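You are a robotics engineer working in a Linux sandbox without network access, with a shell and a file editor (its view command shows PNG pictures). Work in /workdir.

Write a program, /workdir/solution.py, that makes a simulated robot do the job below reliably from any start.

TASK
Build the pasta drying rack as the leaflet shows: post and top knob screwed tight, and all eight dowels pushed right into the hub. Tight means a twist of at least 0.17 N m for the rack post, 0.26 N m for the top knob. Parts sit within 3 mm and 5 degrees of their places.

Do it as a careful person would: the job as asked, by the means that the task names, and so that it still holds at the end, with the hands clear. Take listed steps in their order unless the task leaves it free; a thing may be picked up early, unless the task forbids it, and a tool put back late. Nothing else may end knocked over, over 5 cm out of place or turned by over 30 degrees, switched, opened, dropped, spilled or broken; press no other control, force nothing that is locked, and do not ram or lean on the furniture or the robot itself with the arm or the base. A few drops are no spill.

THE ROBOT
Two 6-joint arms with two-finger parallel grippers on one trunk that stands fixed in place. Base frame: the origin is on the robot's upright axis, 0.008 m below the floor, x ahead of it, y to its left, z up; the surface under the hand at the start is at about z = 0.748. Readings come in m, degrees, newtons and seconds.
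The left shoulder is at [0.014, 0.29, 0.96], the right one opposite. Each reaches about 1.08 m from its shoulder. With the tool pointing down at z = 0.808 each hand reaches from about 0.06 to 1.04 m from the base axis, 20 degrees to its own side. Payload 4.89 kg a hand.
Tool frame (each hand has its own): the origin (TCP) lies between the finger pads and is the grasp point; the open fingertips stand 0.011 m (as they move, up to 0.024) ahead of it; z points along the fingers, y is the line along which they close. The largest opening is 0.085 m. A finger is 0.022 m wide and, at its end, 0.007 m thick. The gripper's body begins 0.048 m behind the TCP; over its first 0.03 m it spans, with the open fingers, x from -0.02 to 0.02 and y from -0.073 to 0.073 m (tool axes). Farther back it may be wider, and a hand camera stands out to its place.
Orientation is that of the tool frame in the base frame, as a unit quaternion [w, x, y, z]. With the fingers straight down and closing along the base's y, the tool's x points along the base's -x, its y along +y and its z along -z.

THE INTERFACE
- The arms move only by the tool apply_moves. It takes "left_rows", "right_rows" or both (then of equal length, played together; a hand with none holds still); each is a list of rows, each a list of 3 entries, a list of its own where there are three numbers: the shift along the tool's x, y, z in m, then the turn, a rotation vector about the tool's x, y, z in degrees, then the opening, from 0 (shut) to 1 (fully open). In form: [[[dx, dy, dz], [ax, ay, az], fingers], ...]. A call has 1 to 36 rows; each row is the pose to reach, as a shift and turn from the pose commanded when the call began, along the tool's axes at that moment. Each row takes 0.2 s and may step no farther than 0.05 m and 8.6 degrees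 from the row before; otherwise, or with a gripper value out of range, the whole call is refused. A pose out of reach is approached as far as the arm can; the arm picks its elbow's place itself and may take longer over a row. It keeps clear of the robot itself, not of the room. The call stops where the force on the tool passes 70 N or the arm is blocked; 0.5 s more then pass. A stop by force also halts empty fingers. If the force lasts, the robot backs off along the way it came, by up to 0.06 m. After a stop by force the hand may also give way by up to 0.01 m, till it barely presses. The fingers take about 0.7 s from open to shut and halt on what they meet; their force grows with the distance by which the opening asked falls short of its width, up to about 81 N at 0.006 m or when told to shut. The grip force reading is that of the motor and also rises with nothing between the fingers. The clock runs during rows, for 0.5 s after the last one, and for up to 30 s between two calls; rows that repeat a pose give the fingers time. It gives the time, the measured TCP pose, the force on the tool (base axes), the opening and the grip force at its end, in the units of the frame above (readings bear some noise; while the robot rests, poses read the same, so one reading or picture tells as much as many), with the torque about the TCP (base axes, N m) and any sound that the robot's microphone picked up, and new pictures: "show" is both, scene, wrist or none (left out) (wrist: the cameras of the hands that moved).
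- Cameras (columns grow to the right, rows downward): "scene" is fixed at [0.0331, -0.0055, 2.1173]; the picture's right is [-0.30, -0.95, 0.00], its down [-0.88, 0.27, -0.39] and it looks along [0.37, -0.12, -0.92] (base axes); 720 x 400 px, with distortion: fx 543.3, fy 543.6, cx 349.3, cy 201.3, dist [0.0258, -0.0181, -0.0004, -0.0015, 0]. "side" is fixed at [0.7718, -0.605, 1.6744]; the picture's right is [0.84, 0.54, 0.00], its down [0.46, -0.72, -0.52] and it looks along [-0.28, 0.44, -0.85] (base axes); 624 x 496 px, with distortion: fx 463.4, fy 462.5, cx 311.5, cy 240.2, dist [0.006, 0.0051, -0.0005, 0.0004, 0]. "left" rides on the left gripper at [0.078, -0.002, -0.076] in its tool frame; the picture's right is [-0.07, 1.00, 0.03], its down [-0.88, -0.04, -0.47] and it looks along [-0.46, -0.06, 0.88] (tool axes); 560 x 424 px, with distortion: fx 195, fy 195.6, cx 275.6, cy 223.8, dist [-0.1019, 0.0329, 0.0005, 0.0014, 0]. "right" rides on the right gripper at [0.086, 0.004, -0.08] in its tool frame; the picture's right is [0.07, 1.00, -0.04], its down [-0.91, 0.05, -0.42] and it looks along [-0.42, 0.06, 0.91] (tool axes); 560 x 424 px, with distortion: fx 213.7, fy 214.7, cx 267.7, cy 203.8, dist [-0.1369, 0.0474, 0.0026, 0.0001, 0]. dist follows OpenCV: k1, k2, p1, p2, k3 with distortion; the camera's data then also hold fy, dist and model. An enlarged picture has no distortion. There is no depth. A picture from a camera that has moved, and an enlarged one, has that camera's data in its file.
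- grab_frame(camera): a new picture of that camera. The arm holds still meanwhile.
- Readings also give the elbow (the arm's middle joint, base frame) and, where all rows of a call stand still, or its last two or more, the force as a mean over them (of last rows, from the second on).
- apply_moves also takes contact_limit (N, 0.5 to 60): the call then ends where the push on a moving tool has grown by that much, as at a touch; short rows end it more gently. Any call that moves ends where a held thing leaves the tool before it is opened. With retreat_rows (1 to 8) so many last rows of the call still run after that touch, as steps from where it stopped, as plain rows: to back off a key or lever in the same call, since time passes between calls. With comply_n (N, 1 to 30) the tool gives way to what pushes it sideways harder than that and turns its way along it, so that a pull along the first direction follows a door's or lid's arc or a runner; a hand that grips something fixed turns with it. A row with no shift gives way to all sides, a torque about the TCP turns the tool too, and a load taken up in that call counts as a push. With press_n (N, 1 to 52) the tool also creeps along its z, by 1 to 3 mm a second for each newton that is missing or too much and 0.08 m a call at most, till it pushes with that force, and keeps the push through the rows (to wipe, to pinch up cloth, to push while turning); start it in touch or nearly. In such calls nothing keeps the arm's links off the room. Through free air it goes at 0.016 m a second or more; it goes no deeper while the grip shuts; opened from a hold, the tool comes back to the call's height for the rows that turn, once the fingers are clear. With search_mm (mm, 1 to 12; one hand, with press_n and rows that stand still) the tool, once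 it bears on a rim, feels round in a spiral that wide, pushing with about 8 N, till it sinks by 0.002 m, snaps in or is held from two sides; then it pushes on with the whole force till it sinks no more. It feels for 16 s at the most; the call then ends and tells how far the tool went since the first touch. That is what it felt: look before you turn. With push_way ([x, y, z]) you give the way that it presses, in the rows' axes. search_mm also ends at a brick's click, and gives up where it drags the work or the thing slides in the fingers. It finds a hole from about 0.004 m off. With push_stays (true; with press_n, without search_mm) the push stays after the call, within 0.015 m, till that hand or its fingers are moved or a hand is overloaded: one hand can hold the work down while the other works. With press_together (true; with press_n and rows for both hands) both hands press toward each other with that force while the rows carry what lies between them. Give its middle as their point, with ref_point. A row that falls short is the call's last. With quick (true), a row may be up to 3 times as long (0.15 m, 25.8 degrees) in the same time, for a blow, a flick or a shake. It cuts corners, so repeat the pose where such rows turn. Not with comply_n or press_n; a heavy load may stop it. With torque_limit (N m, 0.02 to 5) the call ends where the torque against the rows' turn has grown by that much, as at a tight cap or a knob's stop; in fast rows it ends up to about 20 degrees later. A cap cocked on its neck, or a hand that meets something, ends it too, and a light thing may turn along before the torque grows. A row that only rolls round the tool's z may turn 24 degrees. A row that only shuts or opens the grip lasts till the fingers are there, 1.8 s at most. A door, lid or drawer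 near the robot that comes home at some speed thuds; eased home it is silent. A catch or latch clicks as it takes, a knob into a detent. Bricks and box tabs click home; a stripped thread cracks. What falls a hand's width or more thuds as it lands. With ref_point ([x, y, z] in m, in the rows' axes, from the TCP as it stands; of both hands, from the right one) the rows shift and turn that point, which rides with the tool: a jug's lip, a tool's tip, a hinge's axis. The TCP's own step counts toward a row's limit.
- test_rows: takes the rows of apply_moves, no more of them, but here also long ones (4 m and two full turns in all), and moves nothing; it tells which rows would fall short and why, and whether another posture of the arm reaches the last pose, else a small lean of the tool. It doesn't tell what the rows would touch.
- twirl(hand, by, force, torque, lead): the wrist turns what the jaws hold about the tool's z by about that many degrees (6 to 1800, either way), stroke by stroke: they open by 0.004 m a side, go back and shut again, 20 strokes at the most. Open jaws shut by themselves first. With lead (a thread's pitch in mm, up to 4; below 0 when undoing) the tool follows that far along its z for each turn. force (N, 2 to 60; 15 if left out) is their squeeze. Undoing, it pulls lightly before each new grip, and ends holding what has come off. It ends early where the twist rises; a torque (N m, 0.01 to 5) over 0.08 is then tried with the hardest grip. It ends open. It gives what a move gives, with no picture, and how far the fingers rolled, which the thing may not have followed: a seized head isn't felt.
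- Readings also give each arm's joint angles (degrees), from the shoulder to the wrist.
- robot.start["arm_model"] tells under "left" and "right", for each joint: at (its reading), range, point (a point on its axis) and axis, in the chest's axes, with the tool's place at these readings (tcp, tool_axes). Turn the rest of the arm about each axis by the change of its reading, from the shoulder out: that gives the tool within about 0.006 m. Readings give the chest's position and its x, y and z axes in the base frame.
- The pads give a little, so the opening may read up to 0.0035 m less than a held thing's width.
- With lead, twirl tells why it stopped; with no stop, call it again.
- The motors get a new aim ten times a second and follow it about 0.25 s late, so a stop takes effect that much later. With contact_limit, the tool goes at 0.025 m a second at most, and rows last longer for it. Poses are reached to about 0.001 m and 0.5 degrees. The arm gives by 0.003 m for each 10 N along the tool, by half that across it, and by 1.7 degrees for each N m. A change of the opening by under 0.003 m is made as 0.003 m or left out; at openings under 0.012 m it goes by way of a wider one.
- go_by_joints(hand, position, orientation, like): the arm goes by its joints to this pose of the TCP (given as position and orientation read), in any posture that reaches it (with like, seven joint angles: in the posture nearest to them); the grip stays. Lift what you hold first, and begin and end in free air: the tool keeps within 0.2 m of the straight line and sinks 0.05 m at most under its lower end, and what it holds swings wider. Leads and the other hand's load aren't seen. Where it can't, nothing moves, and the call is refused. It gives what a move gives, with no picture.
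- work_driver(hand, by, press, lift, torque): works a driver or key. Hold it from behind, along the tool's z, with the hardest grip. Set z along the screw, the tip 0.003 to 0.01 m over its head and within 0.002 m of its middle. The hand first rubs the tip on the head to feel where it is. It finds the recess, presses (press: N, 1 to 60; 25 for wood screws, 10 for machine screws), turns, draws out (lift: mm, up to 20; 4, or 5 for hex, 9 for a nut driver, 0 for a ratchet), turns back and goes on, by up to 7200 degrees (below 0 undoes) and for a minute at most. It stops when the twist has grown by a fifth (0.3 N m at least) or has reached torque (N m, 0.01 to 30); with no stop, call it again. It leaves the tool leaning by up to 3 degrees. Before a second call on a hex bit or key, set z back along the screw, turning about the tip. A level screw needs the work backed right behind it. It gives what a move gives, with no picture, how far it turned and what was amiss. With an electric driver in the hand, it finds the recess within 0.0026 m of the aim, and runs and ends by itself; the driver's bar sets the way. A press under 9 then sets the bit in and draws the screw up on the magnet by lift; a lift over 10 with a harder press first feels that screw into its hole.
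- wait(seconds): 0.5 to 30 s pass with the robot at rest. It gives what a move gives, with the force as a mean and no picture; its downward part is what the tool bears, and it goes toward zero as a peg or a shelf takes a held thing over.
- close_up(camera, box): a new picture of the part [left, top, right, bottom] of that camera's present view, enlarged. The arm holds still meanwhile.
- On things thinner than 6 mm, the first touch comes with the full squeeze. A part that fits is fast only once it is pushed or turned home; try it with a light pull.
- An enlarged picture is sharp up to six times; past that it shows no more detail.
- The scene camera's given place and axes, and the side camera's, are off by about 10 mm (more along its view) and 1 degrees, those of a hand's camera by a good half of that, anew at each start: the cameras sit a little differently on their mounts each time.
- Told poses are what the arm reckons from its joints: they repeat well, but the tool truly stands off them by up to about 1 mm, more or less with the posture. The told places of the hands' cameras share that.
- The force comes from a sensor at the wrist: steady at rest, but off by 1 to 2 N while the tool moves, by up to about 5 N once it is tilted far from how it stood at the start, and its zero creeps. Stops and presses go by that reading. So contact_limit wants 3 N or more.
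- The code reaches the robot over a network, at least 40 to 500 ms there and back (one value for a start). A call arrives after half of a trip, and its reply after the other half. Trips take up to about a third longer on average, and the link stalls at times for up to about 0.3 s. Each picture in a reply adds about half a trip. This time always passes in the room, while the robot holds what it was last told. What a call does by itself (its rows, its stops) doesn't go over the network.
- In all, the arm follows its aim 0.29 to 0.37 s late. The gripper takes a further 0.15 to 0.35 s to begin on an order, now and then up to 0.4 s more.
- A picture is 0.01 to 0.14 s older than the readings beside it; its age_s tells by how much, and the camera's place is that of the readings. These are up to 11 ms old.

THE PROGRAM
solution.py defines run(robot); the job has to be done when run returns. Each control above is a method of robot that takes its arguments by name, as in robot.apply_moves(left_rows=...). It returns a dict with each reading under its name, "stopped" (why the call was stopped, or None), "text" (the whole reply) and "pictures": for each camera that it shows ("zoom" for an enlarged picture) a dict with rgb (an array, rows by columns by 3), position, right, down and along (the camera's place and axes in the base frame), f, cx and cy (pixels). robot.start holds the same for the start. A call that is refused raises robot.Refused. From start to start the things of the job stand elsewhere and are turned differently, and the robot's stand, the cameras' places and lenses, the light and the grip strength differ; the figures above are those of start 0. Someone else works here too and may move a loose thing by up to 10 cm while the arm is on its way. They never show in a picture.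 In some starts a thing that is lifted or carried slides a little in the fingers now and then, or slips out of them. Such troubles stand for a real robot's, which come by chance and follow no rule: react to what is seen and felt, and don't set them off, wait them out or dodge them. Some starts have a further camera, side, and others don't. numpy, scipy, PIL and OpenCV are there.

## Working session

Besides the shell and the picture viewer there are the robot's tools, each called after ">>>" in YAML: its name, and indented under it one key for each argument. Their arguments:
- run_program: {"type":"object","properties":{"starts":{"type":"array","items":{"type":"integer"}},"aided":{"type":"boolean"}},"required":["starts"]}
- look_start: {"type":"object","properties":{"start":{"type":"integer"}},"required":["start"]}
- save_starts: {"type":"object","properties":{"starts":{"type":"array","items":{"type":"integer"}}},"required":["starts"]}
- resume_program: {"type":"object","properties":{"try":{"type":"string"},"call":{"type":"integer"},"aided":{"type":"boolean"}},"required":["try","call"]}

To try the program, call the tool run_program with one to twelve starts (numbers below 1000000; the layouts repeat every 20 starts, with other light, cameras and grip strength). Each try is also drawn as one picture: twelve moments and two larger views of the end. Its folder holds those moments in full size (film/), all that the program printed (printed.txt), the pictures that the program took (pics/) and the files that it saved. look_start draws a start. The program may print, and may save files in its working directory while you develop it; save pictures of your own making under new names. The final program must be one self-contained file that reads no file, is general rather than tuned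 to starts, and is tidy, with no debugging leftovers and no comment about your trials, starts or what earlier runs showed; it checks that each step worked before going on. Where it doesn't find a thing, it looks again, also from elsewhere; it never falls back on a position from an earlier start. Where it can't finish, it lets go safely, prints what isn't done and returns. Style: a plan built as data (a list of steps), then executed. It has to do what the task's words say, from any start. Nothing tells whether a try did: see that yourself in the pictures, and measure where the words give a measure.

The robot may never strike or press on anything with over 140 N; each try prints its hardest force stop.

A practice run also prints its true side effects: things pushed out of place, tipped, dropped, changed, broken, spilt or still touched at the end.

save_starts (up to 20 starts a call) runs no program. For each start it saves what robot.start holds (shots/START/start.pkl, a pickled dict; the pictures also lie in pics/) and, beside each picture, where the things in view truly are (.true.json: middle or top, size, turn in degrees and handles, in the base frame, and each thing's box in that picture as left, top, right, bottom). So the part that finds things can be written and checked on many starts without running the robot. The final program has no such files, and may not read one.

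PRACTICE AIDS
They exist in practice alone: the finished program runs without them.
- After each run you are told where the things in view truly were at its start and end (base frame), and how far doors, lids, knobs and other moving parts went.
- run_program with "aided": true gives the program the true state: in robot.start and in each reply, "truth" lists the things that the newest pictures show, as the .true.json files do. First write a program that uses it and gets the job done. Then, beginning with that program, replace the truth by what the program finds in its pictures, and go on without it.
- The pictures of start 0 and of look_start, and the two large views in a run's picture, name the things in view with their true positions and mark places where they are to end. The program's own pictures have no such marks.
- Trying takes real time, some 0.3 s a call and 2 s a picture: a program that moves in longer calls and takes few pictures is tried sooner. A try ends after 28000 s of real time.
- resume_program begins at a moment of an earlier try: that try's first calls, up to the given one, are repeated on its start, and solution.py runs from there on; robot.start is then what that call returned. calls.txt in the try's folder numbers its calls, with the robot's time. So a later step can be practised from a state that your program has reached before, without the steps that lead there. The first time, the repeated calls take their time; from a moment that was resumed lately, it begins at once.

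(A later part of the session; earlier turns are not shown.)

```bash
cd /workdir && cat src/30_view.py src/40_fit.py src/42_shapes.py
```

```text
# ---------------------------------------------------------------- pictures

class Camera:
    """A hand camera: its lens, its told seat on the tool, and the correction found for that seat."""

    def __init__(self, picture, tool):
        self.wide = picture
        self.seat = inverse(tool) @ told_pose(picture)
        self.correction, self.calibrated = np.eye(4), False


def told_pose(picture):
    return pose(picture["position"], axes_along(np.array(picture["along"]), np.array(picture["right"])))


class View:
    """One picture of a hand camera, with the geometry to go between pixels and places."""

    def __init__(self, picture, camera, opening, told=None):
        self.rgb, self.camera, self.opening = picture["rgb"], camera, opening
        self.told = told_pose(picture) if told is None else told
        self.tool = self.told @ inverse(camera.seat)
        self.focal = np.array([picture["f"], picture.get("fy", picture["f"])])
        self.middle = np.array([picture["cx"], picture["cy"]])
        self.size = np.array(self.rgb.shape[1::-1])
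        self.distortion = picture.get("dist", np.zeros(5))

    @property
    def eye(self):
        return self.told @ self.camera.correction

    def project(self, points):
        local = apply(inverse(self.eye), points)
        flat = np.clip(local[..., :2] / np.maximum(local[..., 2:], 1e-4), -9, 9)
        x, y = flat[..., 0], flat[..., 1]
        k1, k2, p1, p2, k3 = self.distortion
        r2 = np.minimum(x * x + y * y, 4.0)
        gain = 1 + r2 * (k1 + r2 * (k2 + r2 * k3))
        bent = np.stack([x * gain + 2 * p1 * x * y + p2 * (r2 + 2 * x * x),
                         y * gain + 2 * p2 * x * y + p1 * (r2 + 2 * y * y)], axis=-1)
        return bent * self.focal + self.middle

    def covers(self, pixels, border=2):
        return ((pixels > border) & (pixels < self.size - 1 - border)).all(axis=-1)


def sample(image, pixels):
    """The image's values at a two-dimensional array of pixel places."""
    return cv2.remap(image, pixels.astype(np.float32), None, cv2.INTER_LINEAR, borderMode=cv2.BORDER_REPLICATE)


# ---------------------------------------------------------------- fitting shapes to the edges in pictures

class Solid:
    """A convex body with a regular outline, from its profile of (radius, height) pairs, lowest first.

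    creases numbers the profile's corners that show as lines; those below traced_from are not looked for.
    """

    def __init__(self, profile, sides=32, creases=(), traced_from=0, spacing=0.002):
        profile = np.array(profile, float)
        half = np.pi / sides
        widen = 1 / np.cos(half) if sides <= 8 else 1 + half ** 2 / 3
        corners = np.array([heading(np.degrees(half) * (2 * k - 1)) for k in range(sides + 1)])
        rings = profile[:, :1, None] * widen * corners + profile[:, 1:, None] * UP
        slopes = unit(np.cross(np.diff(corners, axis=0), np.diff(rings[:, 1:], axis=0)))
        normals = np.concatenate([np.tile(-UP, (1, sides, 1)), slopes, np.tile(UP, (1, sides, 1))])
        self.normals = normals.reshape(-1, 3)
        self.offsets = (normals * np.concatenate([rings[:1, 1:], rings[:, 1:]])).sum(axis=-1).ravel()
        self.corners = rings.reshape(-1, 3)
        marks = []
        for i, k in itertools.product(range(traced_from, len(rings)), range(sides)):
            edges = [(rings[i, k + 1], normals[i, k], i in creases, 1)]
            if i + 1 < len(rings):
                edges.append((rings[i + 1, k], normals[i + 1, k - 1], False, 0))
            for end, beside, crease, fewest in edges:
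                count = max(fewest, round(norm(end - rings[i, k]) / spacing))
                marks += [[*(rings[i, k] + (end - rings[i, k]) * (n + 0.5) / count), *unit(end - rings[i, k]),
                           *normals[i + 1, k], *beside, crease] for n in range(count)]
        self.marks = np.reshape(marks, (-1, 13))

    def outline(self, eye):
        """Points on the edges that show from eye, and the edges' directions there."""
        points, along = self.marks[:, :3], self.marks[:, 3:6]
        sight = unit(eye - points)
        one, two = ((self.marks[:, k:k + 3] * sight).sum(axis=1) for k in (6, 9))
        shows = (one * two < 0) | ((self.marks[:, 12] > 0) & (np.minimum(one, two) > 0.08))
        shows &= np.abs((along * sight).sum(axis=1)) < 0.96
        return points[shows], along[shows]

    def hides(self, eye, points):
        rate = (points - eye) @ self.normals.T
        reached = (self.offsets - self.normals @ eye) / np.where(rate == 0, 1e-12, rate)
        enters = np.where(rate < 0, reached, -np.inf).max(axis=1, initial=0)
        return enters < np.where(rate >= 0, reached, np.inf).min(axis=1, initial=0.998)


@dataclass
class Sight:
    """A shape to be matched in a view. placed gives its pose for a parameter vector; hiders stand in the way."""

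    view: View
    shape: list
    placed: callable
    hiders: list = field(default_factory=list)

    def scan(self, values, reach):
        """Lays out the visible edges and measures the picture's contrast across them, reach to either side."""
        frame, eye = self.placed(values), place(self.view.eye)
        bodies = [(solid, inverse(frame)) for solid in self.shape]
        bodies += [(solid, inverse(at)) for shape, at in self.hiders for solid in shape]
        found = []
        for number, solid in enumerate(self.shape):
            points, along = solid.outline(apply(inverse(frame), eye))
            world = apply(frame, points)
            shows = self.view.covers(self.view.project(world), 4)
            for other, back in bodies[:number] + bodies[number + 1:]:
                shows &= ~other.hides(apply(back, eye), apply(back, world))
            found.append(np.hstack([points, along])[shows])
        self.points, along = np.hsplit(np.vstack(found), 2)
        if len(self.points) < 8:
            raise Setback("a part is out of the camera's view")
        self.pixels = self.pixels_at(values)
        tangent = unit(self.view.project(apply(frame, self.points + 1e-4 * along)) - self.pixels)
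        self.normals = tangent[:, ::-1] * [1, -1]
        self.density = self.view.focal[0] / np.median(apply(inverse(self.view.eye) @ frame, self.points)[:, 2])
        span = int(reach * self.density) + 4
        self.steps = np.arange(-span, span + 0.1, 0.5)
        across = self.pixels[:, None] + self.steps[:, None] * self.normals[:, None]
        image = self.view.rgb.astype(np.float32)
        colours = np.mean([sample(image, across + k * tangent[:, None]) for k in (-2, -1, 0, 1, 2)], axis=0)
        change = ndimage.gaussian_filter1d(colours, 1.8, axis=1, order=1, mode="nearest") @ EDGE_CHANNELS.T
        light = ndimage.gaussian_filter1d(colours.mean(axis=2), 16, axis=1, mode="nearest")
        self.contrast = norm(change) / (light + 25)

    def pixels_at(self, values):
        return self.view.project(apply(self.placed(values), self.points))

    def best_shift(self):
        """The shift of the whole outline that lies on most contrast, as an offset for each of its points."""
        ticks = np.linspace(self.steps[0], self.steps[-1], min(len(self.steps) // 2, 61))
        shifts = np.array([shift for shift in itertools.product(ticks, ticks) if np.hypot(*shift) < ticks[-1]])
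        votes = ndimage.gaussian_filter1d(self.contrast / (self.contrast + 0.06), 1 + 0.0008 * self.density, axis=1)
        columns = np.rint((shifts @ self.normals.T - self.steps[0]) * 2).astype(int)
        score = votes[np.arange(len(votes)), columns].mean(axis=1) * (1 - 0.1 * (norm(shifts) / ticks[-1]) ** 2)
        return self.normals @ shifts[score.argmax()]

    def match(self, expected, leeway):
        """Picks, for each point, the clearest edge near the expected offset."""
        middle, before, after = self.contrast[:, 1:-1], self.contrast[:, :-2], self.contrast[:, 2:]
        leeway = 1 + leeway * self.density
        near = np.exp(-0.5 * ((self.steps[1:-1] - np.reshape(expected, (-1, 1))) / leeway) ** 2)
        merit = middle / (middle + 0.1) * near * ((middle >= before) & (middle > after))
        pick = np.arange(len(merit)), merit.argmax(axis=1)
        bend = np.maximum(2 * middle[pick] - before[pick] - after[pick], 1e-9)
        self.offsets = self.steps[1:-1][pick[1]] + 0.25 * np.clip((after[pick] - before[pick]) / bend, -1, 1)
        self.trust = np.clip(middle[pick] / 0.025 - 0.4, 0, 1) * (merit[pick] > 0)
        self.tolerance = 0.6 * leeway

    def misfit(self, values):
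        return ((self.pixels_at(values) - self.pixels) * self.normals).sum(axis=1) - self.offsets

    def support(self, values):
        return float(np.mean(self.trust * (np.abs(self.misfit(values)) < 1 + 0.0003 * self.density)))


EDGE_CHANNELS = np.array([[2.0, -2.0, 0.0], [0.6, 0.6, -1.2], [0.25, 0.25, 0.25]])


def fit(sights, spread, reach):
    """Finds the parameters, each expected within its spread of zero, that lay all shapes on their edges.

    Returns them with the share of the outline that lies on an edge, in the worst of the sights.
    """
    spread = np.array(spread, float)
    values = np.zeros(len(spread))
    for number, leeway in enumerate((0.0025, 0.002, 0.0012, 0.0007, 0.0004, 0.0003)):
        for sight in sights:
            sight.scan(values, 2.5 * leeway if number else reach)
            sight.match(0 if number else sight.best_shift(), leeway)
        for round_ in range(4):
            stiffness, pull = np.eye(len(spread)), -values / spread
            for sight in sights:
                misfit = sight.misfit(values)
                slope = np.array([sight.misfit(values + step) - misfit for step in np.diag(spread * 1e-3)]) * 1e3
                doubt = 1 + (misfit / sight.tolerance) ** 2 if number or round_ else 1
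                weight = sight.trust / doubt ** 2 * 60 / len(misfit)
                stiffness += (slope * weight) @ slope.T
                pull -= slope @ (weight * misfit)
            values = values + spread * np.linalg.solve(stiffness, pull)
    return values, min(sight.support(values) for sight in sights)


# ---------------------------------------------------------------- the parts' shapes

FOOT_TOP, FOOT_STUD = 0.022, 0.032
POST_SHOULDER, POST_LENGTH = 0.22, 0.269
HUB_FACE, HUB_HEIGHT, HOLE_HEIGHT, HOLE_DEPTH = 0.036, 0.04, 0.012, 0.02
DOWEL_LENGTH = 0.16
KNOB_HEIGHT = 0.034
THREAD_PITCH = 0.00125

FOOT = [Solid([(0.0848, 0.002), (0.0848, 0.019), (0.0844, 0.0205), (0.0833, 0.0216), (0.082, FOOT_TOP)],
              sides=96, traced_from=1, spacing=0.006)]
POST = [Solid([(0.015, 0), (0.015, 0.219), (0.014, POST_SHOULDER)], spacing=0.004),
        Solid([(0.0071, POST_SHOULDER), (0.0071, 0.258), (0.005, 0.26)], sides=20),
        Solid([(0.0038, 0.26), (0.0038, 0.268), (0.003, POST_LENGTH)], sides=12)]
HUB = [Solid([(HUB_FACE, 0), (HUB_FACE, 0.024)], sides=8, creases=(0, 1)),
       Solid([(0.018, 0.024), (0.018, 0.038), (0.016, HUB_HEIGHT)], creases=(1,))]
DOWEL = [Solid([(0.0048, 0), (0.006, 0.0012), (0.006, 0.1588), (0.0048, DOWEL_LENGTH)], sides=40, spacing=0.004)]
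KNOB = [Solid([(0.015, 0), (0.015, 0.012)], sides=48),
        Solid([(0.015, 0.012), (0.018, 0.019), (0.018, 0.0274), (0.0156, 0.031), (0.0088, KNOB_HEIGHT)], sides=48)]
BLOCK = [Solid([(1, 0), (1, 1)], sides=4, traced_from=2)]


def block(start, end, half_x, half_y):
    """The matrix that stretches BLOCK from start to end."""
    return pose(start, np.column_stack([[half_x, 0, 0], [0, half_y, 0], np.subtract(end, start)]))


def fingertip_reach(opening):
    return 0.024 - 0.057 + np.sqrt(0.057 ** 2 - (opening / 2 - 0.006) ** 2)


def gripper_hiders(tool, opening):
    """Blocks that cover a gripper, a little generously."""
    tip, half = fingertip_reach(opening), opening / 2
    blocks = [block([0, 0, -0.14], [0, 0, -0.062], 0.035, 0.04)]
    for side in (1, -1):
        blocks += [block([0, side * (half + 0.0045), tip - 0.045], [0, side * (half + 0.0035), tip + 0.002], 0.013, 0.0055),
                   block([0, side * (half + 0.019), tip - 0.05], [0, side * (half + 0.007), tip - 0.004], 0.011, 0.008),
                   block([0, side * 0.036, -0.075], [0, side * (half + 0.017), tip - 0.041], 0.022, 0.022)]
    return [(BLOCK, tool @ matrix) for matrix in blocks]
```

```bash
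cd /workdir && cat src/45_find.py src/50_room.py src/60_hand.py
```

```text
# ---------------------------------------------------------------- finding things on the table by their colours

GREEN, PALE, WOOD, RED = range(4)


def ramp(values, low, high):
    return np.clip((values - low) / (high - low), 0, 1)


def level_grid(middle, half, cell):
    """Points on a level plane; the first index runs along x, the second along y."""
    x, y = (np.arange(-size, size, cell) for size in np.broadcast_to(half, 2))
    return np.stack(np.meshgrid(x, y, [0.0], indexing="ij"), axis=-1)[:, :, 0] + middle


def unhidden(view, hiders):
    """1 where the picture shows neither the own gripper nor one of the hiders."""
    mask = np.ones(view.rgb.shape[:2], np.float32)
    for shape, at in gripper_hiders(view.tool, view.opening) + list(hiders):
        for solid in shape:
            corners = apply(at, solid.corners)
            corners = corners[apply(inverse(view.eye), corners)[:, 2] > 0.005]
            if len(corners) > 2:
                cv2.fillConvexPoly(mask, cv2.convexHull(view.project(corners).astype(np.int32)), 0)
    return cv2.erode(mask, np.ones((5, 5)))


def colour_classes(view, usable):
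    """Each pixel's likeness to table, marble, light wood and red wood, judged against the table's colour."""
    red, green, blue = np.log(cv2.GaussianBlur(view.rgb.astype(np.float32), (0, 0), 0.8) + 8).transpose(2, 0, 1)
    tones = np.dstack([red - green, green - blue, green])
    pixels = view.project(level_grid([0.65, -0.05, TABLE_GUESS], (0.35, 0.6), 0.005))
    lying = sample(tones, pixels)[view.covers(pixels) & (sample(usable, pixels) > 0.5)]
    if len(lying) < 50:
        return np.zeros((*usable.shape, 4), np.float32)
    greenness = 0.4 * lying[:, 1] - lying[:, 0]
    table = np.median(lying[greenness > np.percentile(greenness, 88) - 0.07], axis=0)
    redder, yellower, lighter = (tones - table).transpose(2, 0, 1)
    warm = ramp(redder + 0.5 * yellower, 0.17, 0.3)
    foreign = ramp(redder - 0.4 * np.minimum(yellower, 0.05), 0.055, 0.105)
    blond = ramp(lighter - 2 * (redder - 0.33), -0.7, -0.25)
    return np.dstack([(1 - foreign) * ramp(lighter, -1.2, -0.9) * ramp(lighter, 0.65, 0.45),
                      np.maximum(foreign * ramp(lighter, -0.15, 0.1), ramp(lighter, 0.3, 0.5)) * (1 - warm),
                      warm * blond, warm * (1 - blond)]).astype(np.float32)


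@dataclass(frozen=True)
class Pattern:
    """How a thing looks from above: a disc or bar of some colours, with other colours around it."""

    colours: tuple
    around: tuple
    radius: float
    length: float = 0.0


class TopView:
    """The colour classes of some pictures, laid flat on one level plane."""

    def __init__(self, views, middle, half, cell, hiders=()):
        self.points, self.cell = level_grid(middle, half, cell), cell
        total = weight = 0
        for view in views:
            usable, pixels = unhidden(view, hiders), view.project(self.points)
            steepness = unit(place(view.eye) - self.points)[..., 2]
            share = view.covers(pixels) * sample(usable, pixels) * ramp(steepness, 0.35, 1) ** 2
            total = total + sample(colour_classes(view, usable), pixels) * share[..., None]
            weight = weight + share
        self.classes = (total / (weight + 1e-4)[..., None]).astype(np.float32)

    def share(self, colours, points):
        """How much of the given colours lies at the given places."""
        cells = (points - self.points[0, 0])[None, :, 1::-1] / self.cell
        return float((sample(self.classes, cells) @ np.array(colours)).mean())

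    def find(self, pattern, scale, least):
        """Places that look like the pattern, best first, as (score, point, yaw of a bar)."""
        radius, length = pattern.radius * scale, pattern.length * scale
        inner, outer = (self.classes @ np.float32(colours) for colours in (pattern.colours, pattern.around))
        size = np.ceil((length / 2 + radius + 0.015) / self.cell)
        offsets = level_grid([self.cell / 2, self.cell / 2, 0], (size + 0.5) * self.cell - 1e-9, self.cell)
        yaws = np.arange(0, 180, 3) if length else [0]

        def outside(points, yaw):
            if not length:
                return norm(points) - radius
            return np.maximum(np.abs(points @ heading(yaw)) - length / 2, np.abs(points @ heading(yaw + 90)) - radius)

        def mean_under(image, kernel):
            return cv2.filter2D(image, -1, np.float32(kernel / kernel.sum()), borderType=cv2.BORDER_CONSTANT)

        scores = []
        for yaw in yaws:
            gap = outside(offsets, yaw)
            border = ramp(gap, 0.001, 0.004) * ramp(gap, 0.014, 0.008)
            scores.append(mean_under(inner, ramp(gap, 0.0005, -0.002)) + mean_under(outer, border) - 1)
        best, best_yaw = np.max(scores, axis=0), np.argmax(scores, axis=0)
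        found = []
        while best.max() > least:
            cell = np.unravel_index(best.argmax(), best.shape)
            found.append((float(best[cell]), self.points[cell], yaws[best_yaw[cell]]))
            best[outside(self.points - self.points[cell], yaws[best_yaw[cell]]) < 0.008] = 0
        return found


# ---------------------------------------------------------------- what stands in the way

class Room:
    """Distances to the wall and to whatever else stands on the table."""

    CELL, LOW, TALL = 0.01, 0.11, 0.29

    def __init__(self, views, table, parts):
        top = TopView(views, [0.7, 0, table], (0.7, 1.1), self.CELL)
        ground, bare = top.points, top.classes[..., GREEN] > 0.5
        patches = ndimage.label(ndimage.binary_opening(bare, iterations=2))[0]
        if not patches.any():
            raise Setback("the table is not in view")
        cells = np.argwhere(patches == 1 + np.bincount(patches.ravel())[1:].argmax())
        corners = cv2.boxPoints(cv2.minAreaRect(np.float32(cells))) * self.CELL + ground[0, 0, :2]
        self.corner = ground[0, 0]
        self.edges = (corners + np.roll(corners, 1, axis=0)) / 2
        self.outward = unit(self.edges - corners.mean(axis=0))
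        beyond = self.beyond_edges(ground)
        taken = ~bare & (beyond.max(axis=-1) < -0.01)
        for ball in parts:
            taken &= norm(level(ground - ball[:3])) > ball[3]
        things = ndimage.label(ndimage.binary_opening(taken, np.ones((2, 2))))[0]
        self.heights = np.full(bare.shape, -1.0)
        greens = [(view, cv2.erode(colour_classes(view, mask)[..., GREEN] * mask, np.ones((5, 5))))
                  for view in views for mask in [unhidden(view, ())]]
        for number in range(1, things.max() + 1):
            thing = things == number
            covered = ndimage.binary_dilation(thing, iterations=3) if thing.sum() < 300 else thing
            self.heights[covered] = np.maximum(self.heights[covered], self.height_over(ground[covered], greens))
        sides = np.abs(self.outward[:, 0]) < 0.7
        self.heights[(beyond[..., sides].max(axis=-1, initial=0) > 0.12) & (ground[..., 0] > 0.5)] = self.TALL
        self.heights[beyond[..., self.outward[:, 0].argmax()] > 0.02] = 1.0
        clear = ndimage.distance_transform_edt(bare & (self.heights < 0) & (beyond.max(axis=-1) < -0.02)) * self.CELL
        self.free_places = ground[::3, ::3][clear[::3, ::3] > 0.05]
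        solid = np.arange(0, 0.8, self.CELL) <= self.heights[..., None]
        self.field = np.float32(ndimage.distance_transform_edt(~solid) * self.CELL)

    def height_over(self, ground, greens):
        """The height above which the table can be seen through every point over these places."""
        heights = np.arange(self.LOW, self.TALL, self.CELL)
        points = ground + heights[:, None, None] * UP
        through = [view.covers(view.project(points)) * sample(green, view.project(points)) for view, green in greens]
        return min(heights[(np.max(through, axis=0) < 0.7).any(axis=1)].max(initial=self.LOW) + 0.02, self.TALL)

    def beyond_edges(self, points):
        return ((points[..., None, :2] - self.edges) * self.outward).sum(axis=-1)

    def distance(self, points):
        cells = np.moveaxis((points - self.corner) / self.CELL, -1, 0)
        return ndimage.map_coordinates(self.field, cells, order=1, mode="nearest")


class Pilot:
    """Judges arm postures by their clearance, and finds clear ways between them."""

    MARGIN = 0.04

    def __init__(self, rig):
        self.rig, self.room = rig, None
        self.floor = TABLE_GUESS + Room.TALL
        self.rack = np.empty((0, 4))

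    def crowding(self, hand, postures, other_at=None, work=None):
        """For each posture: 0 if all is clear, about 1 for each ball that just touches something.

        If the hand is at work on a point, its fingers and what lies close to that point do not count.
        """
        riders, rack, floor = hand.riders, self.rack, self.floor
        if work is not None:
            riders, rack, floor = GRIPPER_BALLS, rack[norm(rack[:, :3] - work) > 0.06], floor - 0.025
        centres, radii = hand.arm.balls(postures, riders)
        other = self.rig.other(hand)
        places, sizes = other.arm.balls(other.angles if other_at is None else other_at, other.riders)
        balls = np.vstack([np.column_stack([places[0], sizes]), rack])
        gaps = [(2, (cdist(centres.reshape(-1, 3), balls[:, :3]) - balls[:, 3]).min(axis=1).reshape(len(centres), -1)),
                (1, np.where(centres[..., 0] > 0.2, centres[..., 2] - floor, 1))]
        if self.room:
            gaps.append((1, self.room.distance(centres)))
        return sum(weight * (np.clip(1 - (gap - radii) / self.MARGIN, 0, 2) ** 3).sum(axis=1) for weight, gap in gaps)

    def strain(self, hand, tools, other_at=None):
        """How awkward a series of nearby tool poses is; the other arm is taken to be at rest unless given."""
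        postures = [hand.arm.solve(tool) for tool in tools]
        if any(posture is None for posture in postures) or np.ptp(postures, axis=0).max() > 170:
            return np.inf
        other_at = self.rig.other(hand).rest_angles if other_at is None else other_at
        crowding = self.crowding(hand, postures, other_at, place(tools[0])).max()
        return crowding + 0.3 * ramp(min(map(hand.arm.slack, postures)), 15, 0) ** 2

    def sweep(self, hand, tools, about):
        """How far, each way, the hand can swing these poses round an upright axis."""
        bearable = min(self.strain(hand, tools), 3) + 0.3
        ends = []
        for way in (-10, 10):
            angle = 0
            while abs(angle) < 330 and self.strain(hand, [turned(tool, UP * turn, about) for tool in tools
                                                          for turn in (angle, angle + way)]) < bearable:
                angle += way
            ends.append(angle)
        return ends

    def leg_cost(self, hand, start, end):
        degrees = np.abs((end - start) * [1.5, 1.5, 1, 0.6, 0.6, 0.5]).max()
        return 10 + degrees * (1 + 40 * self.crowding(hand, np.linspace(start, end, 2 + int(degrees / 2))).mean())

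    def route(self, hand, end):
        """The postures to pass through, from the present one to end."""
        start = hand.angles
        if self.crowding(hand, np.linspace(start, end, 50)).max() < 0.02:
            return [start, end]
        nodes = [start, end]
        for tool, rise in itertools.product(hand.arm.forward(np.linspace(start, end, 3))[0], (0.06, 0.15, 0.27, 0.38)):
            inward = unit(level(hand.arm.base - place(tool)))
            options = [hand.arm.solve(shifted(tool, UP * rise + inward * back)) for back in (0, 0.1, 0.2, 0.3)]
            nodes += [posture for posture in options if posture is not None][:2]
        costs = np.zeros((len(nodes), len(nodes)))
        for i, k in itertools.combinations(range(len(nodes)), 2):
            costs[i, k] = self.leg_cost(hand, nodes[i], nodes[k])
        before = dijkstra(costs, directed=False, indices=1, return_predecessors=True)[1]
        order = [0]
        while order[-1] != 1:
            order.append(before[order[-1]])
        return [nodes[i] for i in order]

    def travel(self, hand, goal):
        end = hand.arm.solve(goal)
        if end is None:
            raise Setback(f"a place is out of the {hand.side} hand's reach")
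        if np.abs(end - hand.angles).max() > 1:
            hand.follow(hand.track_through(self.route(hand, end)) + [goal])
            hand.trim()


# ---------------------------------------------------------------- the robot's hands

class Rig:
    """The robot, its latest readings and its two hands."""

    def __init__(self, robot):
        self.robot, self.reading = robot, robot.start
        self.hands = [Hand(self, side) for side in ("left", "right")]

    def other(self, hand):
        return self.hands[hand is self.hands[0]]

    def play(self, tracks, **options):
        """Takes each hand through its list of poses. Returns why the move was cut short, or None."""
        length = max(map(len, tracks.values()))
        tracks = {hand: track + track[-1:] * (length - len(track)) for hand, track in tracks.items()}
        for first in range(0, length, MAX_ROWS):
            pieces = {hand: track[first:first + MAX_ROWS] for hand, track in tracks.items()}
            rows = {hand.side + "_rows": hand.rows(piece) for hand, piece in pieces.items()}
            self.reading = self.robot.apply_moves(**rows, **options)
            stopped = self.reading["stopped"]
            for hand, piece in pieces.items():
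                hand.aim = hand.now if stopped else piece[-1]
            for hand in self.hands:
                hand.check_load()
            if stopped:
                return stopped
        return None


class Hand:
    """One arm with its gripper and camera. aim is the pose last commanded, now the one measured."""

    def __init__(self, rig, side):
        self.rig, self.side = rig, side
        self.arm = Arm(rig.reading["arm_model"][side], np.array(rig.reading["chest position"]))
        self.aim, self.opening = self.now, FULL_OPENING
        self.camera = Camera(rig.reading["pictures"][side], self.now)
        self.flank = np.sign(self.arm.base[1])
        self.rest = pose([0.48, 0.5 * self.flank, 1.2], leaning(0))
        self.rest_angles = self.arm.solve(self.rest)
        self.load = None

    def read(self, name):
        return np.array(self.rig.reading[f"{self.side}_{name}"], float)

    @property
    def now(self):
        return pose(self.read("position"), Rotation.from_quat(np.roll(self.read("orientation"), -1)).as_matrix())

    @property
    def angles(self):
        solved = self.arm.solve(self.now)
        return self.read("joint angles")[Arm.JOINTS] if solved is None else solved

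    @property
    def width(self):
        return float(self.read("grip_width"))

    @property
    def riders(self):
        """Balls, in the tool's frame, for the gripper and what it carries."""
        return np.vstack([GRIPPER_BALLS, finger_balls(max(self.width, self.opening))] + ([self.load.balls] if self.load else []))

    def outward(self, point):
        """The yaw in which this arm reaches for a point."""
        return bearing(point - self.arm.base)

    def rows(self, track):
        rows, last = [], np.zeros(3)
        for step in inverse(self.aim) @ np.array(track):
            turn = rotation_vector(step)
            last = min(turn, turn - 360 * unit(turn), key=lambda option: norm(option - last))
            rows.append([place(step).tolist(), last.tolist(), float(np.clip(self.opening / FULL_OPENING, 0, 1))])
        return rows

    def play(self, track, **options):
        return self.rig.play({self: track}, **options)

    def follow(self, track):
        if self.play(track):
            raise Setback(f"the {self.side} hand was stopped on its way")

    def glide(self, goal, step=0.03):
        self.follow(line(self.aim, goal, step) + [goal])

    def trim(self):
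        """In free air, draws aim toward the measured pose; the arm's own scatter is only partly followed."""
        error = inverse(self.aim) @ self.now
        change = np.concatenate([place(error), rotation_vector(error)])
        self.aim = self.aim @ nudge(change * (0.35 if norm(change[:3]) < 0.0013 and norm(change[3:]) < 0.4 else 1))

    def move(self, goal, step=0.03):
        self.glide(goal, step)
        self.trim()

    def settle(self, goal, step=0.03):
        """Goes to a pose in free air and takes out what error is left."""
        for _ in range(3):
            self.glide(goal, step)
            if norm(place(self.now) - place(goal)) < 0.0006:
                break
            self.trim()

    def feel(self, goal, step=0.0015, force=5):
        """Creeps toward a pose, and tells whether something was touched on the way."""
        return bool(self.play(line(self.aim, goal, step), contact_limit=force))

    def grip(self, opening):
        self.opening = opening
        self.play([self.aim])

    def wrench(self):
        """Force and torque on the tool at the end of the last move."""
        return np.array([self.read("ft_force"), self.read("ft_torque")])

    def weigh(self):
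        """Force and torque on the tool at rest."""
        self.play([self.aim] * 3)
        return self.wrench()

    def check_load(self):
        if self.load and self.width < 0.6 * self.load.width:
            name, self.load = self.load.kind.name, None
            raise Setback(f"the {name} slipped out of the {self.side} hand")

    def track_through(self, postures):
        """Tool poses, one a row, along straight lines in joint space."""
        fine = np.vstack([np.linspace(a, b, 2 + int(2 * np.abs(b - a).max())) for a, b in zip(postures, postures[1:])])
        tools = self.arm.forward(fine)[0]
        steps = inverse(tools[:-1]) @ tools[1:]
        effort = np.cumsum(np.maximum(norm(place(steps)) / 0.04, norm(rotation_vector(steps)) / 7.2))
        marks = np.linspace(0, effort[-1], int(effort[-1]) + 2)[1:-1]
        return list(tools[np.searchsorted(effort, marks)]) + [tools[-1]]

    def picture(self):
        picture = self.rig.robot.grab_frame(camera=self.side)["pictures"][self.side]
        return View(picture, self.camera, self.width)

    def close_up(self, points, margin=12):
        """An enlarged picture that takes in the given points."""
        wide = View(self.camera.wide, self.camera, self.width, told=self.now @ self.camera.seat)
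        pixels = np.clip(wide.project(points), 0, wide.size)
        low, high = pixels.min(axis=0) - margin, pixels.max(axis=0) + margin
        half = wide.size / 2 * np.clip(((high - low) / wide.size).max(), 1 / 6, 1)
        centre = np.clip((low + high) / 2, half, wide.size - half)
        box = np.concatenate([centre - half, centre + half]).round().astype(int).tolist()
        picture = self.rig.robot.close_up(camera=self.side, box=box)["pictures"]["zoom"]
        return View(picture, self.camera, self.width)
```

```bash
cd /workdir && cat src/70_bench.py
```

```text
# ---------------------------------------------------------------- looking at the work and fetching parts

@dataclass(frozen=True, eq=False)
class Kind:
    """A kind of part.

    waist is its width where it is held, held_at how far along its axis that is, cradle the height at which a rod
    lies ready, and headroom how far a hand has to rise from the fitted part to be clear of the rack.
    """

    name: str
    shape: list
    pattern: Pattern
    length: float
    radius: float
    waist: float = 0.0
    held_at: float = 0.0
    tilts: tuple = ()
    cradle: float = 0.0
    headroom: float = 0.055


TOP_TILTS = (0, 10, 20, 28, 36)
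FOOT_KIND = Kind("foot", FOOT, Pattern((0, 1, 0.3, 0), (1, 0, 0.7, 0.7), 0.085), FOOT_TOP, 0.085)
POST_KIND = Kind("post", POST, Pattern((0, 0.2, 1, 0.1), (1, 0, 0, 0.9), 0.015, POST_SHOULDER), POST_LENGTH, 0.015,
                 waist=0.03, held_at=0.09, tilts=(-35, -27), cradle=0.033, headroom=0.09)
HUB_KIND = Kind("hub", HUB, Pattern((0, 0, 0.7, 1), (1, 0.6, 0.2, 0), 0.038), HUB_HEIGHT, 0.039,
                waist=0.036, held_at=0.0335, tilts=TOP_TILTS)
DOWEL_KIND = Kind("dowel", DOWEL, Pattern((0, 0.3, 1, 0), (1, 0.6, 0, 1), 0.006, DOWEL_LENGTH), DOWEL_LENGTH, 0.006,
                  waist=0.012, held_at=0.1, tilts=(25, 15, 33, 5), cradle=0.024)
KNOB_KIND = Kind("knob", KNOB, Pattern((0, 0.2, 1, 0.5), (1, 0.5, 0, 0.4), 0.018), KNOB_HEIGHT, 0.018,
                 waist=0.036, held_at=0.0235, tilts=TOP_TILTS)
PARTS = {POST_KIND: 1, HUB_KIND: 1, DOWEL_KIND: 8, KNOB_KIND: 1}


@dataclass
class Load:
    """A part in a hand: its pose in the tool's frame, where it was taken from, and whether it is in the rack yet."""

    kind: Kind
    in_hand: np.ndarray
    source: np.ndarray
    width: float
    scale: float
    engaged: bool = False

    @property
    def balls(self):
        length, radius = self.kind.length * self.scale, self.kind.radius * self.scale
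        inset = min(radius, length / 2)
        return balls_along(*apply(self.in_hand, [UP * inset, UP * (length - inset)]), radius, 1 + int(length / 0.03))


def pinch(point, depth, yaw, tilt, width):
    """The tool pose that has point between its pads and its fingertips' lowest corner depth below it."""
    inset = (depth - 0.011 * abs(np.sin(np.radians(tilt)))) / np.cos(np.radians(tilt))
    axes = leaning(yaw, tilt)
    return pose(point - axes[:, 2] * (fingertip_reach(width) - inset), axes)


class Bench:
    """Knows where the things on the table are, and picks parts up."""

    def __init__(self, robot):
        self.rig = Rig(robot)
        self.hands, self.pilot = self.rig.hands, Pilot(self.rig)
        self.scale, self.base = 1.0, None
        self.wanted = dict(PARTS)
        self.spots, self.duds = {}, []
        self.overviews = 0

    @property
    def table(self):
        return TABLE_GUESS if self.base is None else self.base[2]

    def scaled(self, frame, extra=0.0):
        return frame @ np.diag([self.scale + extra] * 3 + [1])

    def along(self, part, distance):
        """The point on a part's axis at a nominal distance from its lower end."""
        return apply(part, UP * distance * self.scale)

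    def extent(self, kind, part):
        return apply(self.scaled(part), np.vstack([solid.corners for solid in kind.shape]))

    def rack_hiders(self):
        """Blocks round whatever stands on the foot."""
        return [(BLOCK, block(ball[:3] - UP * ball[3], ball[:3] + UP * ball[3], ball[3], ball[3]))
                for ball in self.pilot.rack]

    def refine(self, views, kind, guess, spread, reach, about=None, hiders=()):
        """The part's pose that best fits the views, and how well. spread is given in the axes of about."""
        about = pose(self.along(guess, kind.length / 2), guess[:3, :3]) if about is None else about
        local = inverse(about) @ guess
        sights = [Sight(view, kind.shape, lambda values: self.scaled(about @ nudge(values) @ local),
                        gripper_hiders(view.tool, view.opening) + list(hiders)) for view in views]
        try:
            values, support = fit(sights, spread, reach)
        except Setback:
            return guess, 0.0
        return about @ nudge(values) @ local, support

    def best_fit(self, views, kind, guesses, spread, reach, enough=0.9, **options):
        """Refines guess after guess until one fits well enough. A rod is then also tried slid along its length."""
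        def search(best, guesses, reach, enough):
            for guess in guesses:
                if best[1] > enough:
                    break
                result = self.refine(views, kind, guess, spread, reach, **options)
                best = result if result[1] > best[1] + 0.02 else best
            return best

        best = search((guesses[0], 0.0), guesses, reach, enough)
        if kind.cradle and best[1] > 0.35:
            slid = [best[0] @ pose(UP * 0.005 * steps * way) for steps in range(1, 6) for way in (1, -1)]
            best = search(best, slid, 0.003, 0.96)
        return best

    def sight_load(self, hand, witnesses=(), hiders=()):
        """Measures how the carried part sits in the fingers, in the hand's own view and in those of witnesses."""
        load, kind, tool = hand.load, hand.load.kind, hand.now
        points = np.vstack([self.extent(kind, tool @ load.in_hand), place(tool)])
        views = [hand.close_up(points[points[:, 2] < place(tool)[2] + 0.02]), *witnesses]
        about = tool @ pose([0, 0, 0.012])
        hiders = [*hiders, *gripper_hiders(tool, hand.width) * bool(witnesses)]
        spread = [0.006, 0.0005, 0.006, 0.3, 6, 0.3] if kind.cradle else [0.004, 0.0005, 0.004, 0.7, 3, 0.7]
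        guesses = [turned(tool @ load.in_hand, tool[:3, 1] * pitch, place(about)) for pitch in (0, -6, 6, -13, 13, -21, 21)]
        if kind is HUB_KIND:
            guesses = [guess @ nudge([0, 0, 0, 0, 0, spin]) for guess in guesses for spin in (0, -15, 15)]
            guesses = [self.best_fit(views, kind, guesses, [0.004] * 3 + [3, 3, 10], 0.012, 0.8)[0]]
        part, support = self.best_fit(views, kind, guesses, spread, 0.012, 0.75, about=about, hiders=hiders)
        if support < 0.5:
            raise Setback(f"the {kind.name} cannot be made out in the fingers")
        load.in_hand = inverse(tool) @ part
        return part

    def rest(self, *hands):
        for hand in hands:
            self.pilot.travel(hand, hand.rest)

    # -- the whole table

    def overview(self):
        """Pictures of the table from above, from other places each time. Both hands end at rest."""
        views = [] if self.overviews else [View(hand.camera.wide, hand.camera, hand.width) for hand in self.hands]
        for hand in sorted(self.hands, key=lambda hand: -hand.flank * place(hand.now)[1]):
            hand.opening = FULL_OPENING
            self.rest(hand)
            views.append(hand.picture())
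        x, y, yaw = ((0.62, 0.2, -25), (0.5, 0.1, 0), (0.66, 0.36, -70), (0.62, 0.12, 50))[self.overviews % 4]
        self.overviews += 1
        for hand in self.hands:
            self.pilot.travel(hand, pose([x, y * hand.flank, 1.19], leaning(yaw * hand.flank)))
            views.append(hand.picture())
            self.rest(hand)
        return views

    def find_foot(self, views):
        """Finds the foot roughly. A place that was measured closely is kept unless the foot has left it."""
        top = TopView(views, [0.7, 0, self.table + FOOT_TOP], (0.45, 0.7), 0.004)
        scales = (0.94, 1.0, 1.07) if self.base is None else (self.scale,)
        found = [spot for scale in scales for spot in top.find(FOOT_KIND.pattern, scale, 0.25)]
        if not found:
            raise Setback("the foot is not in view")
        base = max(found, key=lambda spot: spot[0])[1] - UP * FOOT_TOP
        if self.base is None or norm(base - self.base) > 0.012:
            self.base = base

    def find_parts(self, views):
        """Notes where the loose parts seem to be, and returns balls that cover them."""
        top = TopView(views, [0.68, 0, self.table + 0.024], (0.5, 0.9), 0.002, self.rack_hiders())
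        taken = np.empty((0, 4))
        for kind, count in self.wanted.items():
            found = [(score - 0.25 * sum(kind is other and norm(point - at) < 0.02 for other, at in self.duds), point, yaw)
                     for score, point, yaw in (top.find(kind.pattern, self.scale, 0.25) if count else [])
                     if self.pilot.room.beyond_edges(point).max() < 0
                     and (norm(level(taken[:, :3] - point)) > taken[:, 3]).all()]
            self.spots[kind] = [spot[1:] for spot in sorted(found, key=lambda spot: -spot[0])[:count]]
            for point, yaw in self.spots[kind]:
                half = heading(yaw) * self.scale * (kind.length - kind.pattern.length / 2) * bool(kind.cradle)
                taken = np.vstack([taken, balls_along(point - half, point + half, kind.radius + 0.004, 25)])
        return taken

    def map_room(self, views):
        """Finds the loose parts, and maps everything else on the table as an obstacle."""
        foot = np.array([[*self.base, 0.11 * self.scale]])
        self.pilot.room = Room(views, self.table, foot)
        self.pilot.room = Room(views, self.table, np.vstack([foot, self.find_parts(views) + [0, 0, 0, 0.03]]))
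        self.pilot.floor = self.table + 0.025

    def calibrate(self, hand):
        """Finds the hand camera's true seat, the foot's place and the parts' scale from five views of the foot."""
        target = self.base + UP * FOOT_TOP
        self.rest(self.rig.other(hand))

        def aimed(distance, roll, least):
            options = [(tilt, pose(target, leaning(hand.outward(target) + aside, tilt) @ rotation(UP * (roll + aside)))
                        @ pose(-UP * distance), abs(aside) + 2 * tilt)
                       for tilt in range(least, 60, 5) for aside in (0, -25, 25)]
            return min(options, key=lambda option: self.pilot.strain(hand, [option[1]]) + 0.005 * option[2])[:2]

        steepest = max(aimed(0.12, roll, 5)[0] for roll in (-80, 80))
        close, wide = [], []
        for distance, roll, least in ((0.3, -80, 5), (0.12, -80, 5), (0.12, -50, min(steepest + 27, 50)),
                                      (0.12, 80, 5), (0.3, 80, 5)):
            self.pilot.travel(hand, aimed(distance, roll, least)[1])
            close.append(hand.close_up([target + 0.105 * heading(yaw) for yaw in range(0, 360, 30)]))
            if distance > 0.2:
                wide.append(hand.picture())

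        def match(scale):
            def seen_from(view):
                return lambda values: (view.eye @ inverse(view.eye @ nudge(values))
                                       @ pose(self.base + values[6:9], np.eye(3) * (scale + values[9])))

            sights = [Sight(view, FOOT, seen_from(view), gripper_hiders(view.tool, view.opening)) for view in close]
            return *fit(sights, [0.006] * 3 + [0.7] * 3 + [0.02] * 3 + [0.05], 0.035), scale

        values, support, scale = max(map(match, (0.95, 1.0, 1.05)), key=lambda result: result[1])
        if support < 0.7:
            raise Setback("the views of the foot do not agree")
        hand.camera.correction, hand.camera.calibrated = nudge(values), True
        self.base, self.scale = self.base + values[6:9], scale + values[9]
        return wide

    # -- one loose part

    def lying_poses(self, kind, eye, point, yaw):
        """The poses that a part may have, if it shows at point from eye."""
        if not kind.cradle:
            turns = (0, 15, 30) if kind is HUB_KIND else (0,)
            return [pose(level(point) + UP * self.table, rotation(UP * turn)) for turn in turns]
        poses = []
        for height, turn in itertools.product((kind.cradle, kind.radius), (0, 180) if kind is POST_KIND else (0,)):
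            middle = eye + (point - eye) * (eye[2] - self.table - height * self.scale) / (eye[2] - point[2])
            way = heading(yaw + turn)
            poses.append(pose(middle - way * kind.pattern.length * self.scale / 2, axes_along(way, UP)))
        return poses

    @staticmethod
    def lying_spread(kind):
        return [0.005, 0.005, 0.005, 4, 2, 0.01] if kind.cradle else [0.005, 0.005, 0.0007, 0.2, 0.2, 10]

    def hover_pose(self, hands, point):
        """The hand that best looks straight down on a point, and its pose."""
        options = []
        for hand, aside, tilt, height in itertools.product(hands, (0, -35, 35, -70, 70), (0, 15, 30), (0.24, 0.32, 0.42)):
            axes = leaning(hand.outward(point) + aside, tilt)
            tool = pose(point + axes @ (unit(np.array([0.25, 0, -1])) * height - place(hand.camera.seat)), axes)
            effort = 0.001 * abs(aside) + 0.01 * tilt + 2 * height + 0.3 * norm(point - hand.arm.base)
            options.append((self.pilot.strain(hand, [tool]) + effort, hand, tool))
        return cheapest(options)[1:]

    def locate(self, kind, hands, point):
        """Looks closely for a part at or near a point. Returns its pose, a close view and the ground around it."""
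        for _ in range(2):
            hand, tool = self.hover_pose(hands, point)
            self.rest(*(other for other in hands if other is not hand))
            hand.opening = FULL_OPENING
            self.pilot.travel(hand, tool)
            view = hand.picture()
            middle = level(point) + UP * (self.table + 0.024)
            top = TopView([view], middle, 0.17 + kind.length / 2, 0.002, self.rack_hiders())
            found = sorted(top.find(kind.pattern, self.scale, 0.3), key=lambda spot: 2 * norm(spot[1] - middle) - spot[0])
            for _, spot, yaw in found[:3]:
                guesses = self.lying_poses(kind, place(view.eye), spot, yaw)
                close = hand.close_up(np.vstack([self.extent(kind, guess) for guess in guesses]))
                part, support = self.best_fit([close], kind, guesses, self.lying_spread(kind), 0.007, 1)
                if support > 0.65:
                    return part, close, top
            if not found or norm(found[0][1] - middle) < 0.02:
                break
            point = found[0][1]
        self.duds.append((kind, point))
        raise Setback(f"the {kind.name} is not where it was seen")

    def hold_on(self, kind, part, yaw, tilt):
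        """The tool pose that holds a part. For a rod, yaw is not used: the fingers lean toward its leading end."""
        point, depth = self.along(part, kind.held_at), 0.014
        if kind.cradle:
            yaw, depth = bearing(-axis_of(part) * np.sign(tilt)), 0.006 + kind.radius * 0.85
        elif kind is HUB_KIND:
            point = point + UP * 0.009 * np.sin(np.radians(tilt))
            depth = point[2] - self.along(part, 0.024)[2] - 0.0022
        return pinch(point, min(depth, point[2] - self.table - 0.0015), yaw, tilt, kind.waist * self.scale)

    def approaches(self, kind, hand, part, tilt):
        """The ways to take a part that leave it at the same tilt in the fingers, as (effort, part, tool)."""
        if not kind.cradle:
            return [(0.0005 * abs(aside), part, self.hold_on(kind, part, hand.outward(place(part)) + aside, tilt))
                    for aside in range(-135, 136, 15)]
        ends = [part, part @ nudge([0, 0, kind.length * self.scale, 180, 0, 0])] if kind is DOWEL_KIND else [part]
        leans = (0, -12, 12) if self.along(part, kind.held_at)[2] > self.table + 0.018 else (0,)
        return [(0.02 * abs(lean), end, turned(shifted(self.hold_on(kind, end, 0, tilt), UP * 0.00012 * abs(lean)),
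                                               axis_of(end) * lean, place(end))) for end in ends for lean in leans]

    def best_grasp(self, kind, hands, part, onward, top=None):
        """The best way to take a part, as (cost, hand, part, tool). onward rates what comes after."""
        options = []
        for hand, tilt in itertools.product(hands, kind.tilts):
            ways = self.approaches(kind, hand, part, tilt)
            later = onward(hand, inverse(ways[0][2]) @ ways[0][1]) + 0.006 * abs(tilt - kind.tilts[0])
            for effort, end, tool in ways:
                cost = later + effort + 0.1 * norm(place(tool) - 0.2 * axis_of(tool) - hand.arm.base)
                cost += self.pilot.strain(hand, [tool, shifted(tool, UP * 0.07)]) if cost < np.inf else 0
                if top and not kind.cradle:
                    low = apply(tool, [[x, y, 0.015] for x in (-0.01, 0.01) for y in (-0.04, -0.03, 0.03, 0.04)]
                                + [[0.1, y, z] for y in (-0.02, 0.02) for z in (-0.07, -0.1) if tilt > 25])
                    cost += 1 - top.share((1, 0, 0, 0), low)
                options.append((cost, hand, end, tool))
        return cheapest(options)

    def fetch(self, kind, hands, onward, spot=0):
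        """Picks up a part with one of the hands, and returns that hand."""
        if not self.spots[kind]:
            raise Setback(f"no loose {kind.name} is in view")
        part, close, top = self.locate(kind, hands, self.spots[kind][spot][0])
        cost, hand, seen, tool = self.best_grasp(kind, hands, part, onward, top)
        if cost > TOO_AWKWARD:
            raise Setback(f"there is no clear way to take the {kind.name}")
        self.rest(*(other for other in hands if other is not hand))
        self.pilot.travel(hand, shifted(tool, UP * 0.06))
        views = [hand.close_up(self.extent(kind, seen))] + [close] * (close.camera is hand.camera)
        part, support = self.best_fit(views, kind, [seen], self.lying_spread(kind), 0.005)
        if support < 0.45:
            raise Setback(f"the {kind.name} has moved")
        tool, waist = part @ inverse(seen) @ tool, kind.waist * self.scale
        hand.opening = waist + 0.018
        hand.move(shifted(tool, UP * 0.035), 0.012)
        if hand.feel(tool, 0.004, 8):
            if place(hand.now)[2] > place(tool)[2] + 0.004:
                raise Setback(f"the fingers met something beside the {kind.name}")
            hand.move(shifted(hand.now, UP * 0.0015))
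        hand.grip(0)
        if abs(hand.width - waist) > 0.004:
            raise Setback(f"the fingers did not close on the {kind.name}")
        in_hand = inverse(hand.now) @ part
        held = self.along(in_hand, kind.held_at)
        in_hand = turned(in_hand, swing(axis_of(in_hand), axis_of(in_hand) * [1, 0, 1]), held)
        hand.load = Load(kind, shifted(in_hand, [0, -held[1], 0]), part, hand.width, self.scale)
        middle = self.along(part, kind.length / 2)
        del self.spots[kind][np.argmin([norm(point - middle) for point, _ in self.spots[kind]])]
        hand.move(shifted(hand.aim, UP * 0.07), 0.015)
        return hand

    def put_down(self, hand, at):
        """Sets the carried part down on the table or its cradle."""
        tool = at @ inverse(hand.load.in_hand)
        self.pilot.travel(hand, shifted(tool, UP * 0.06))
        hand.feel(shifted(tool, -UP * 0.02), 0.003)
        self.let_go(hand)

    def let_go(self, hand, rise=0.06):
        """Opens the fingers and draws the hand up and away."""
        hand.load = None
        hand.grip(min(hand.width + 0.02, FULL_OPENING))
        self.draw_back(hand, rise)

    def draw_back(self, hand, rise):
        hand.play(line(hand.aim, self.raised(hand, rise), 0.02))

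    @staticmethod
    def raised(hand, rise):
        """A pose above the hand's present one, drawn toward the shoulder if it would be out of reach."""
        inward = unit(level(hand.arm.base - place(hand.aim)))
        goals = [shifted(hand.aim, UP * rise + inward * back) for back in (0, 0.01, 0.02, 0.04)]
        return next((goal for goal in goals if hand.arm.solve(goal) is not None), goals[-1])
```

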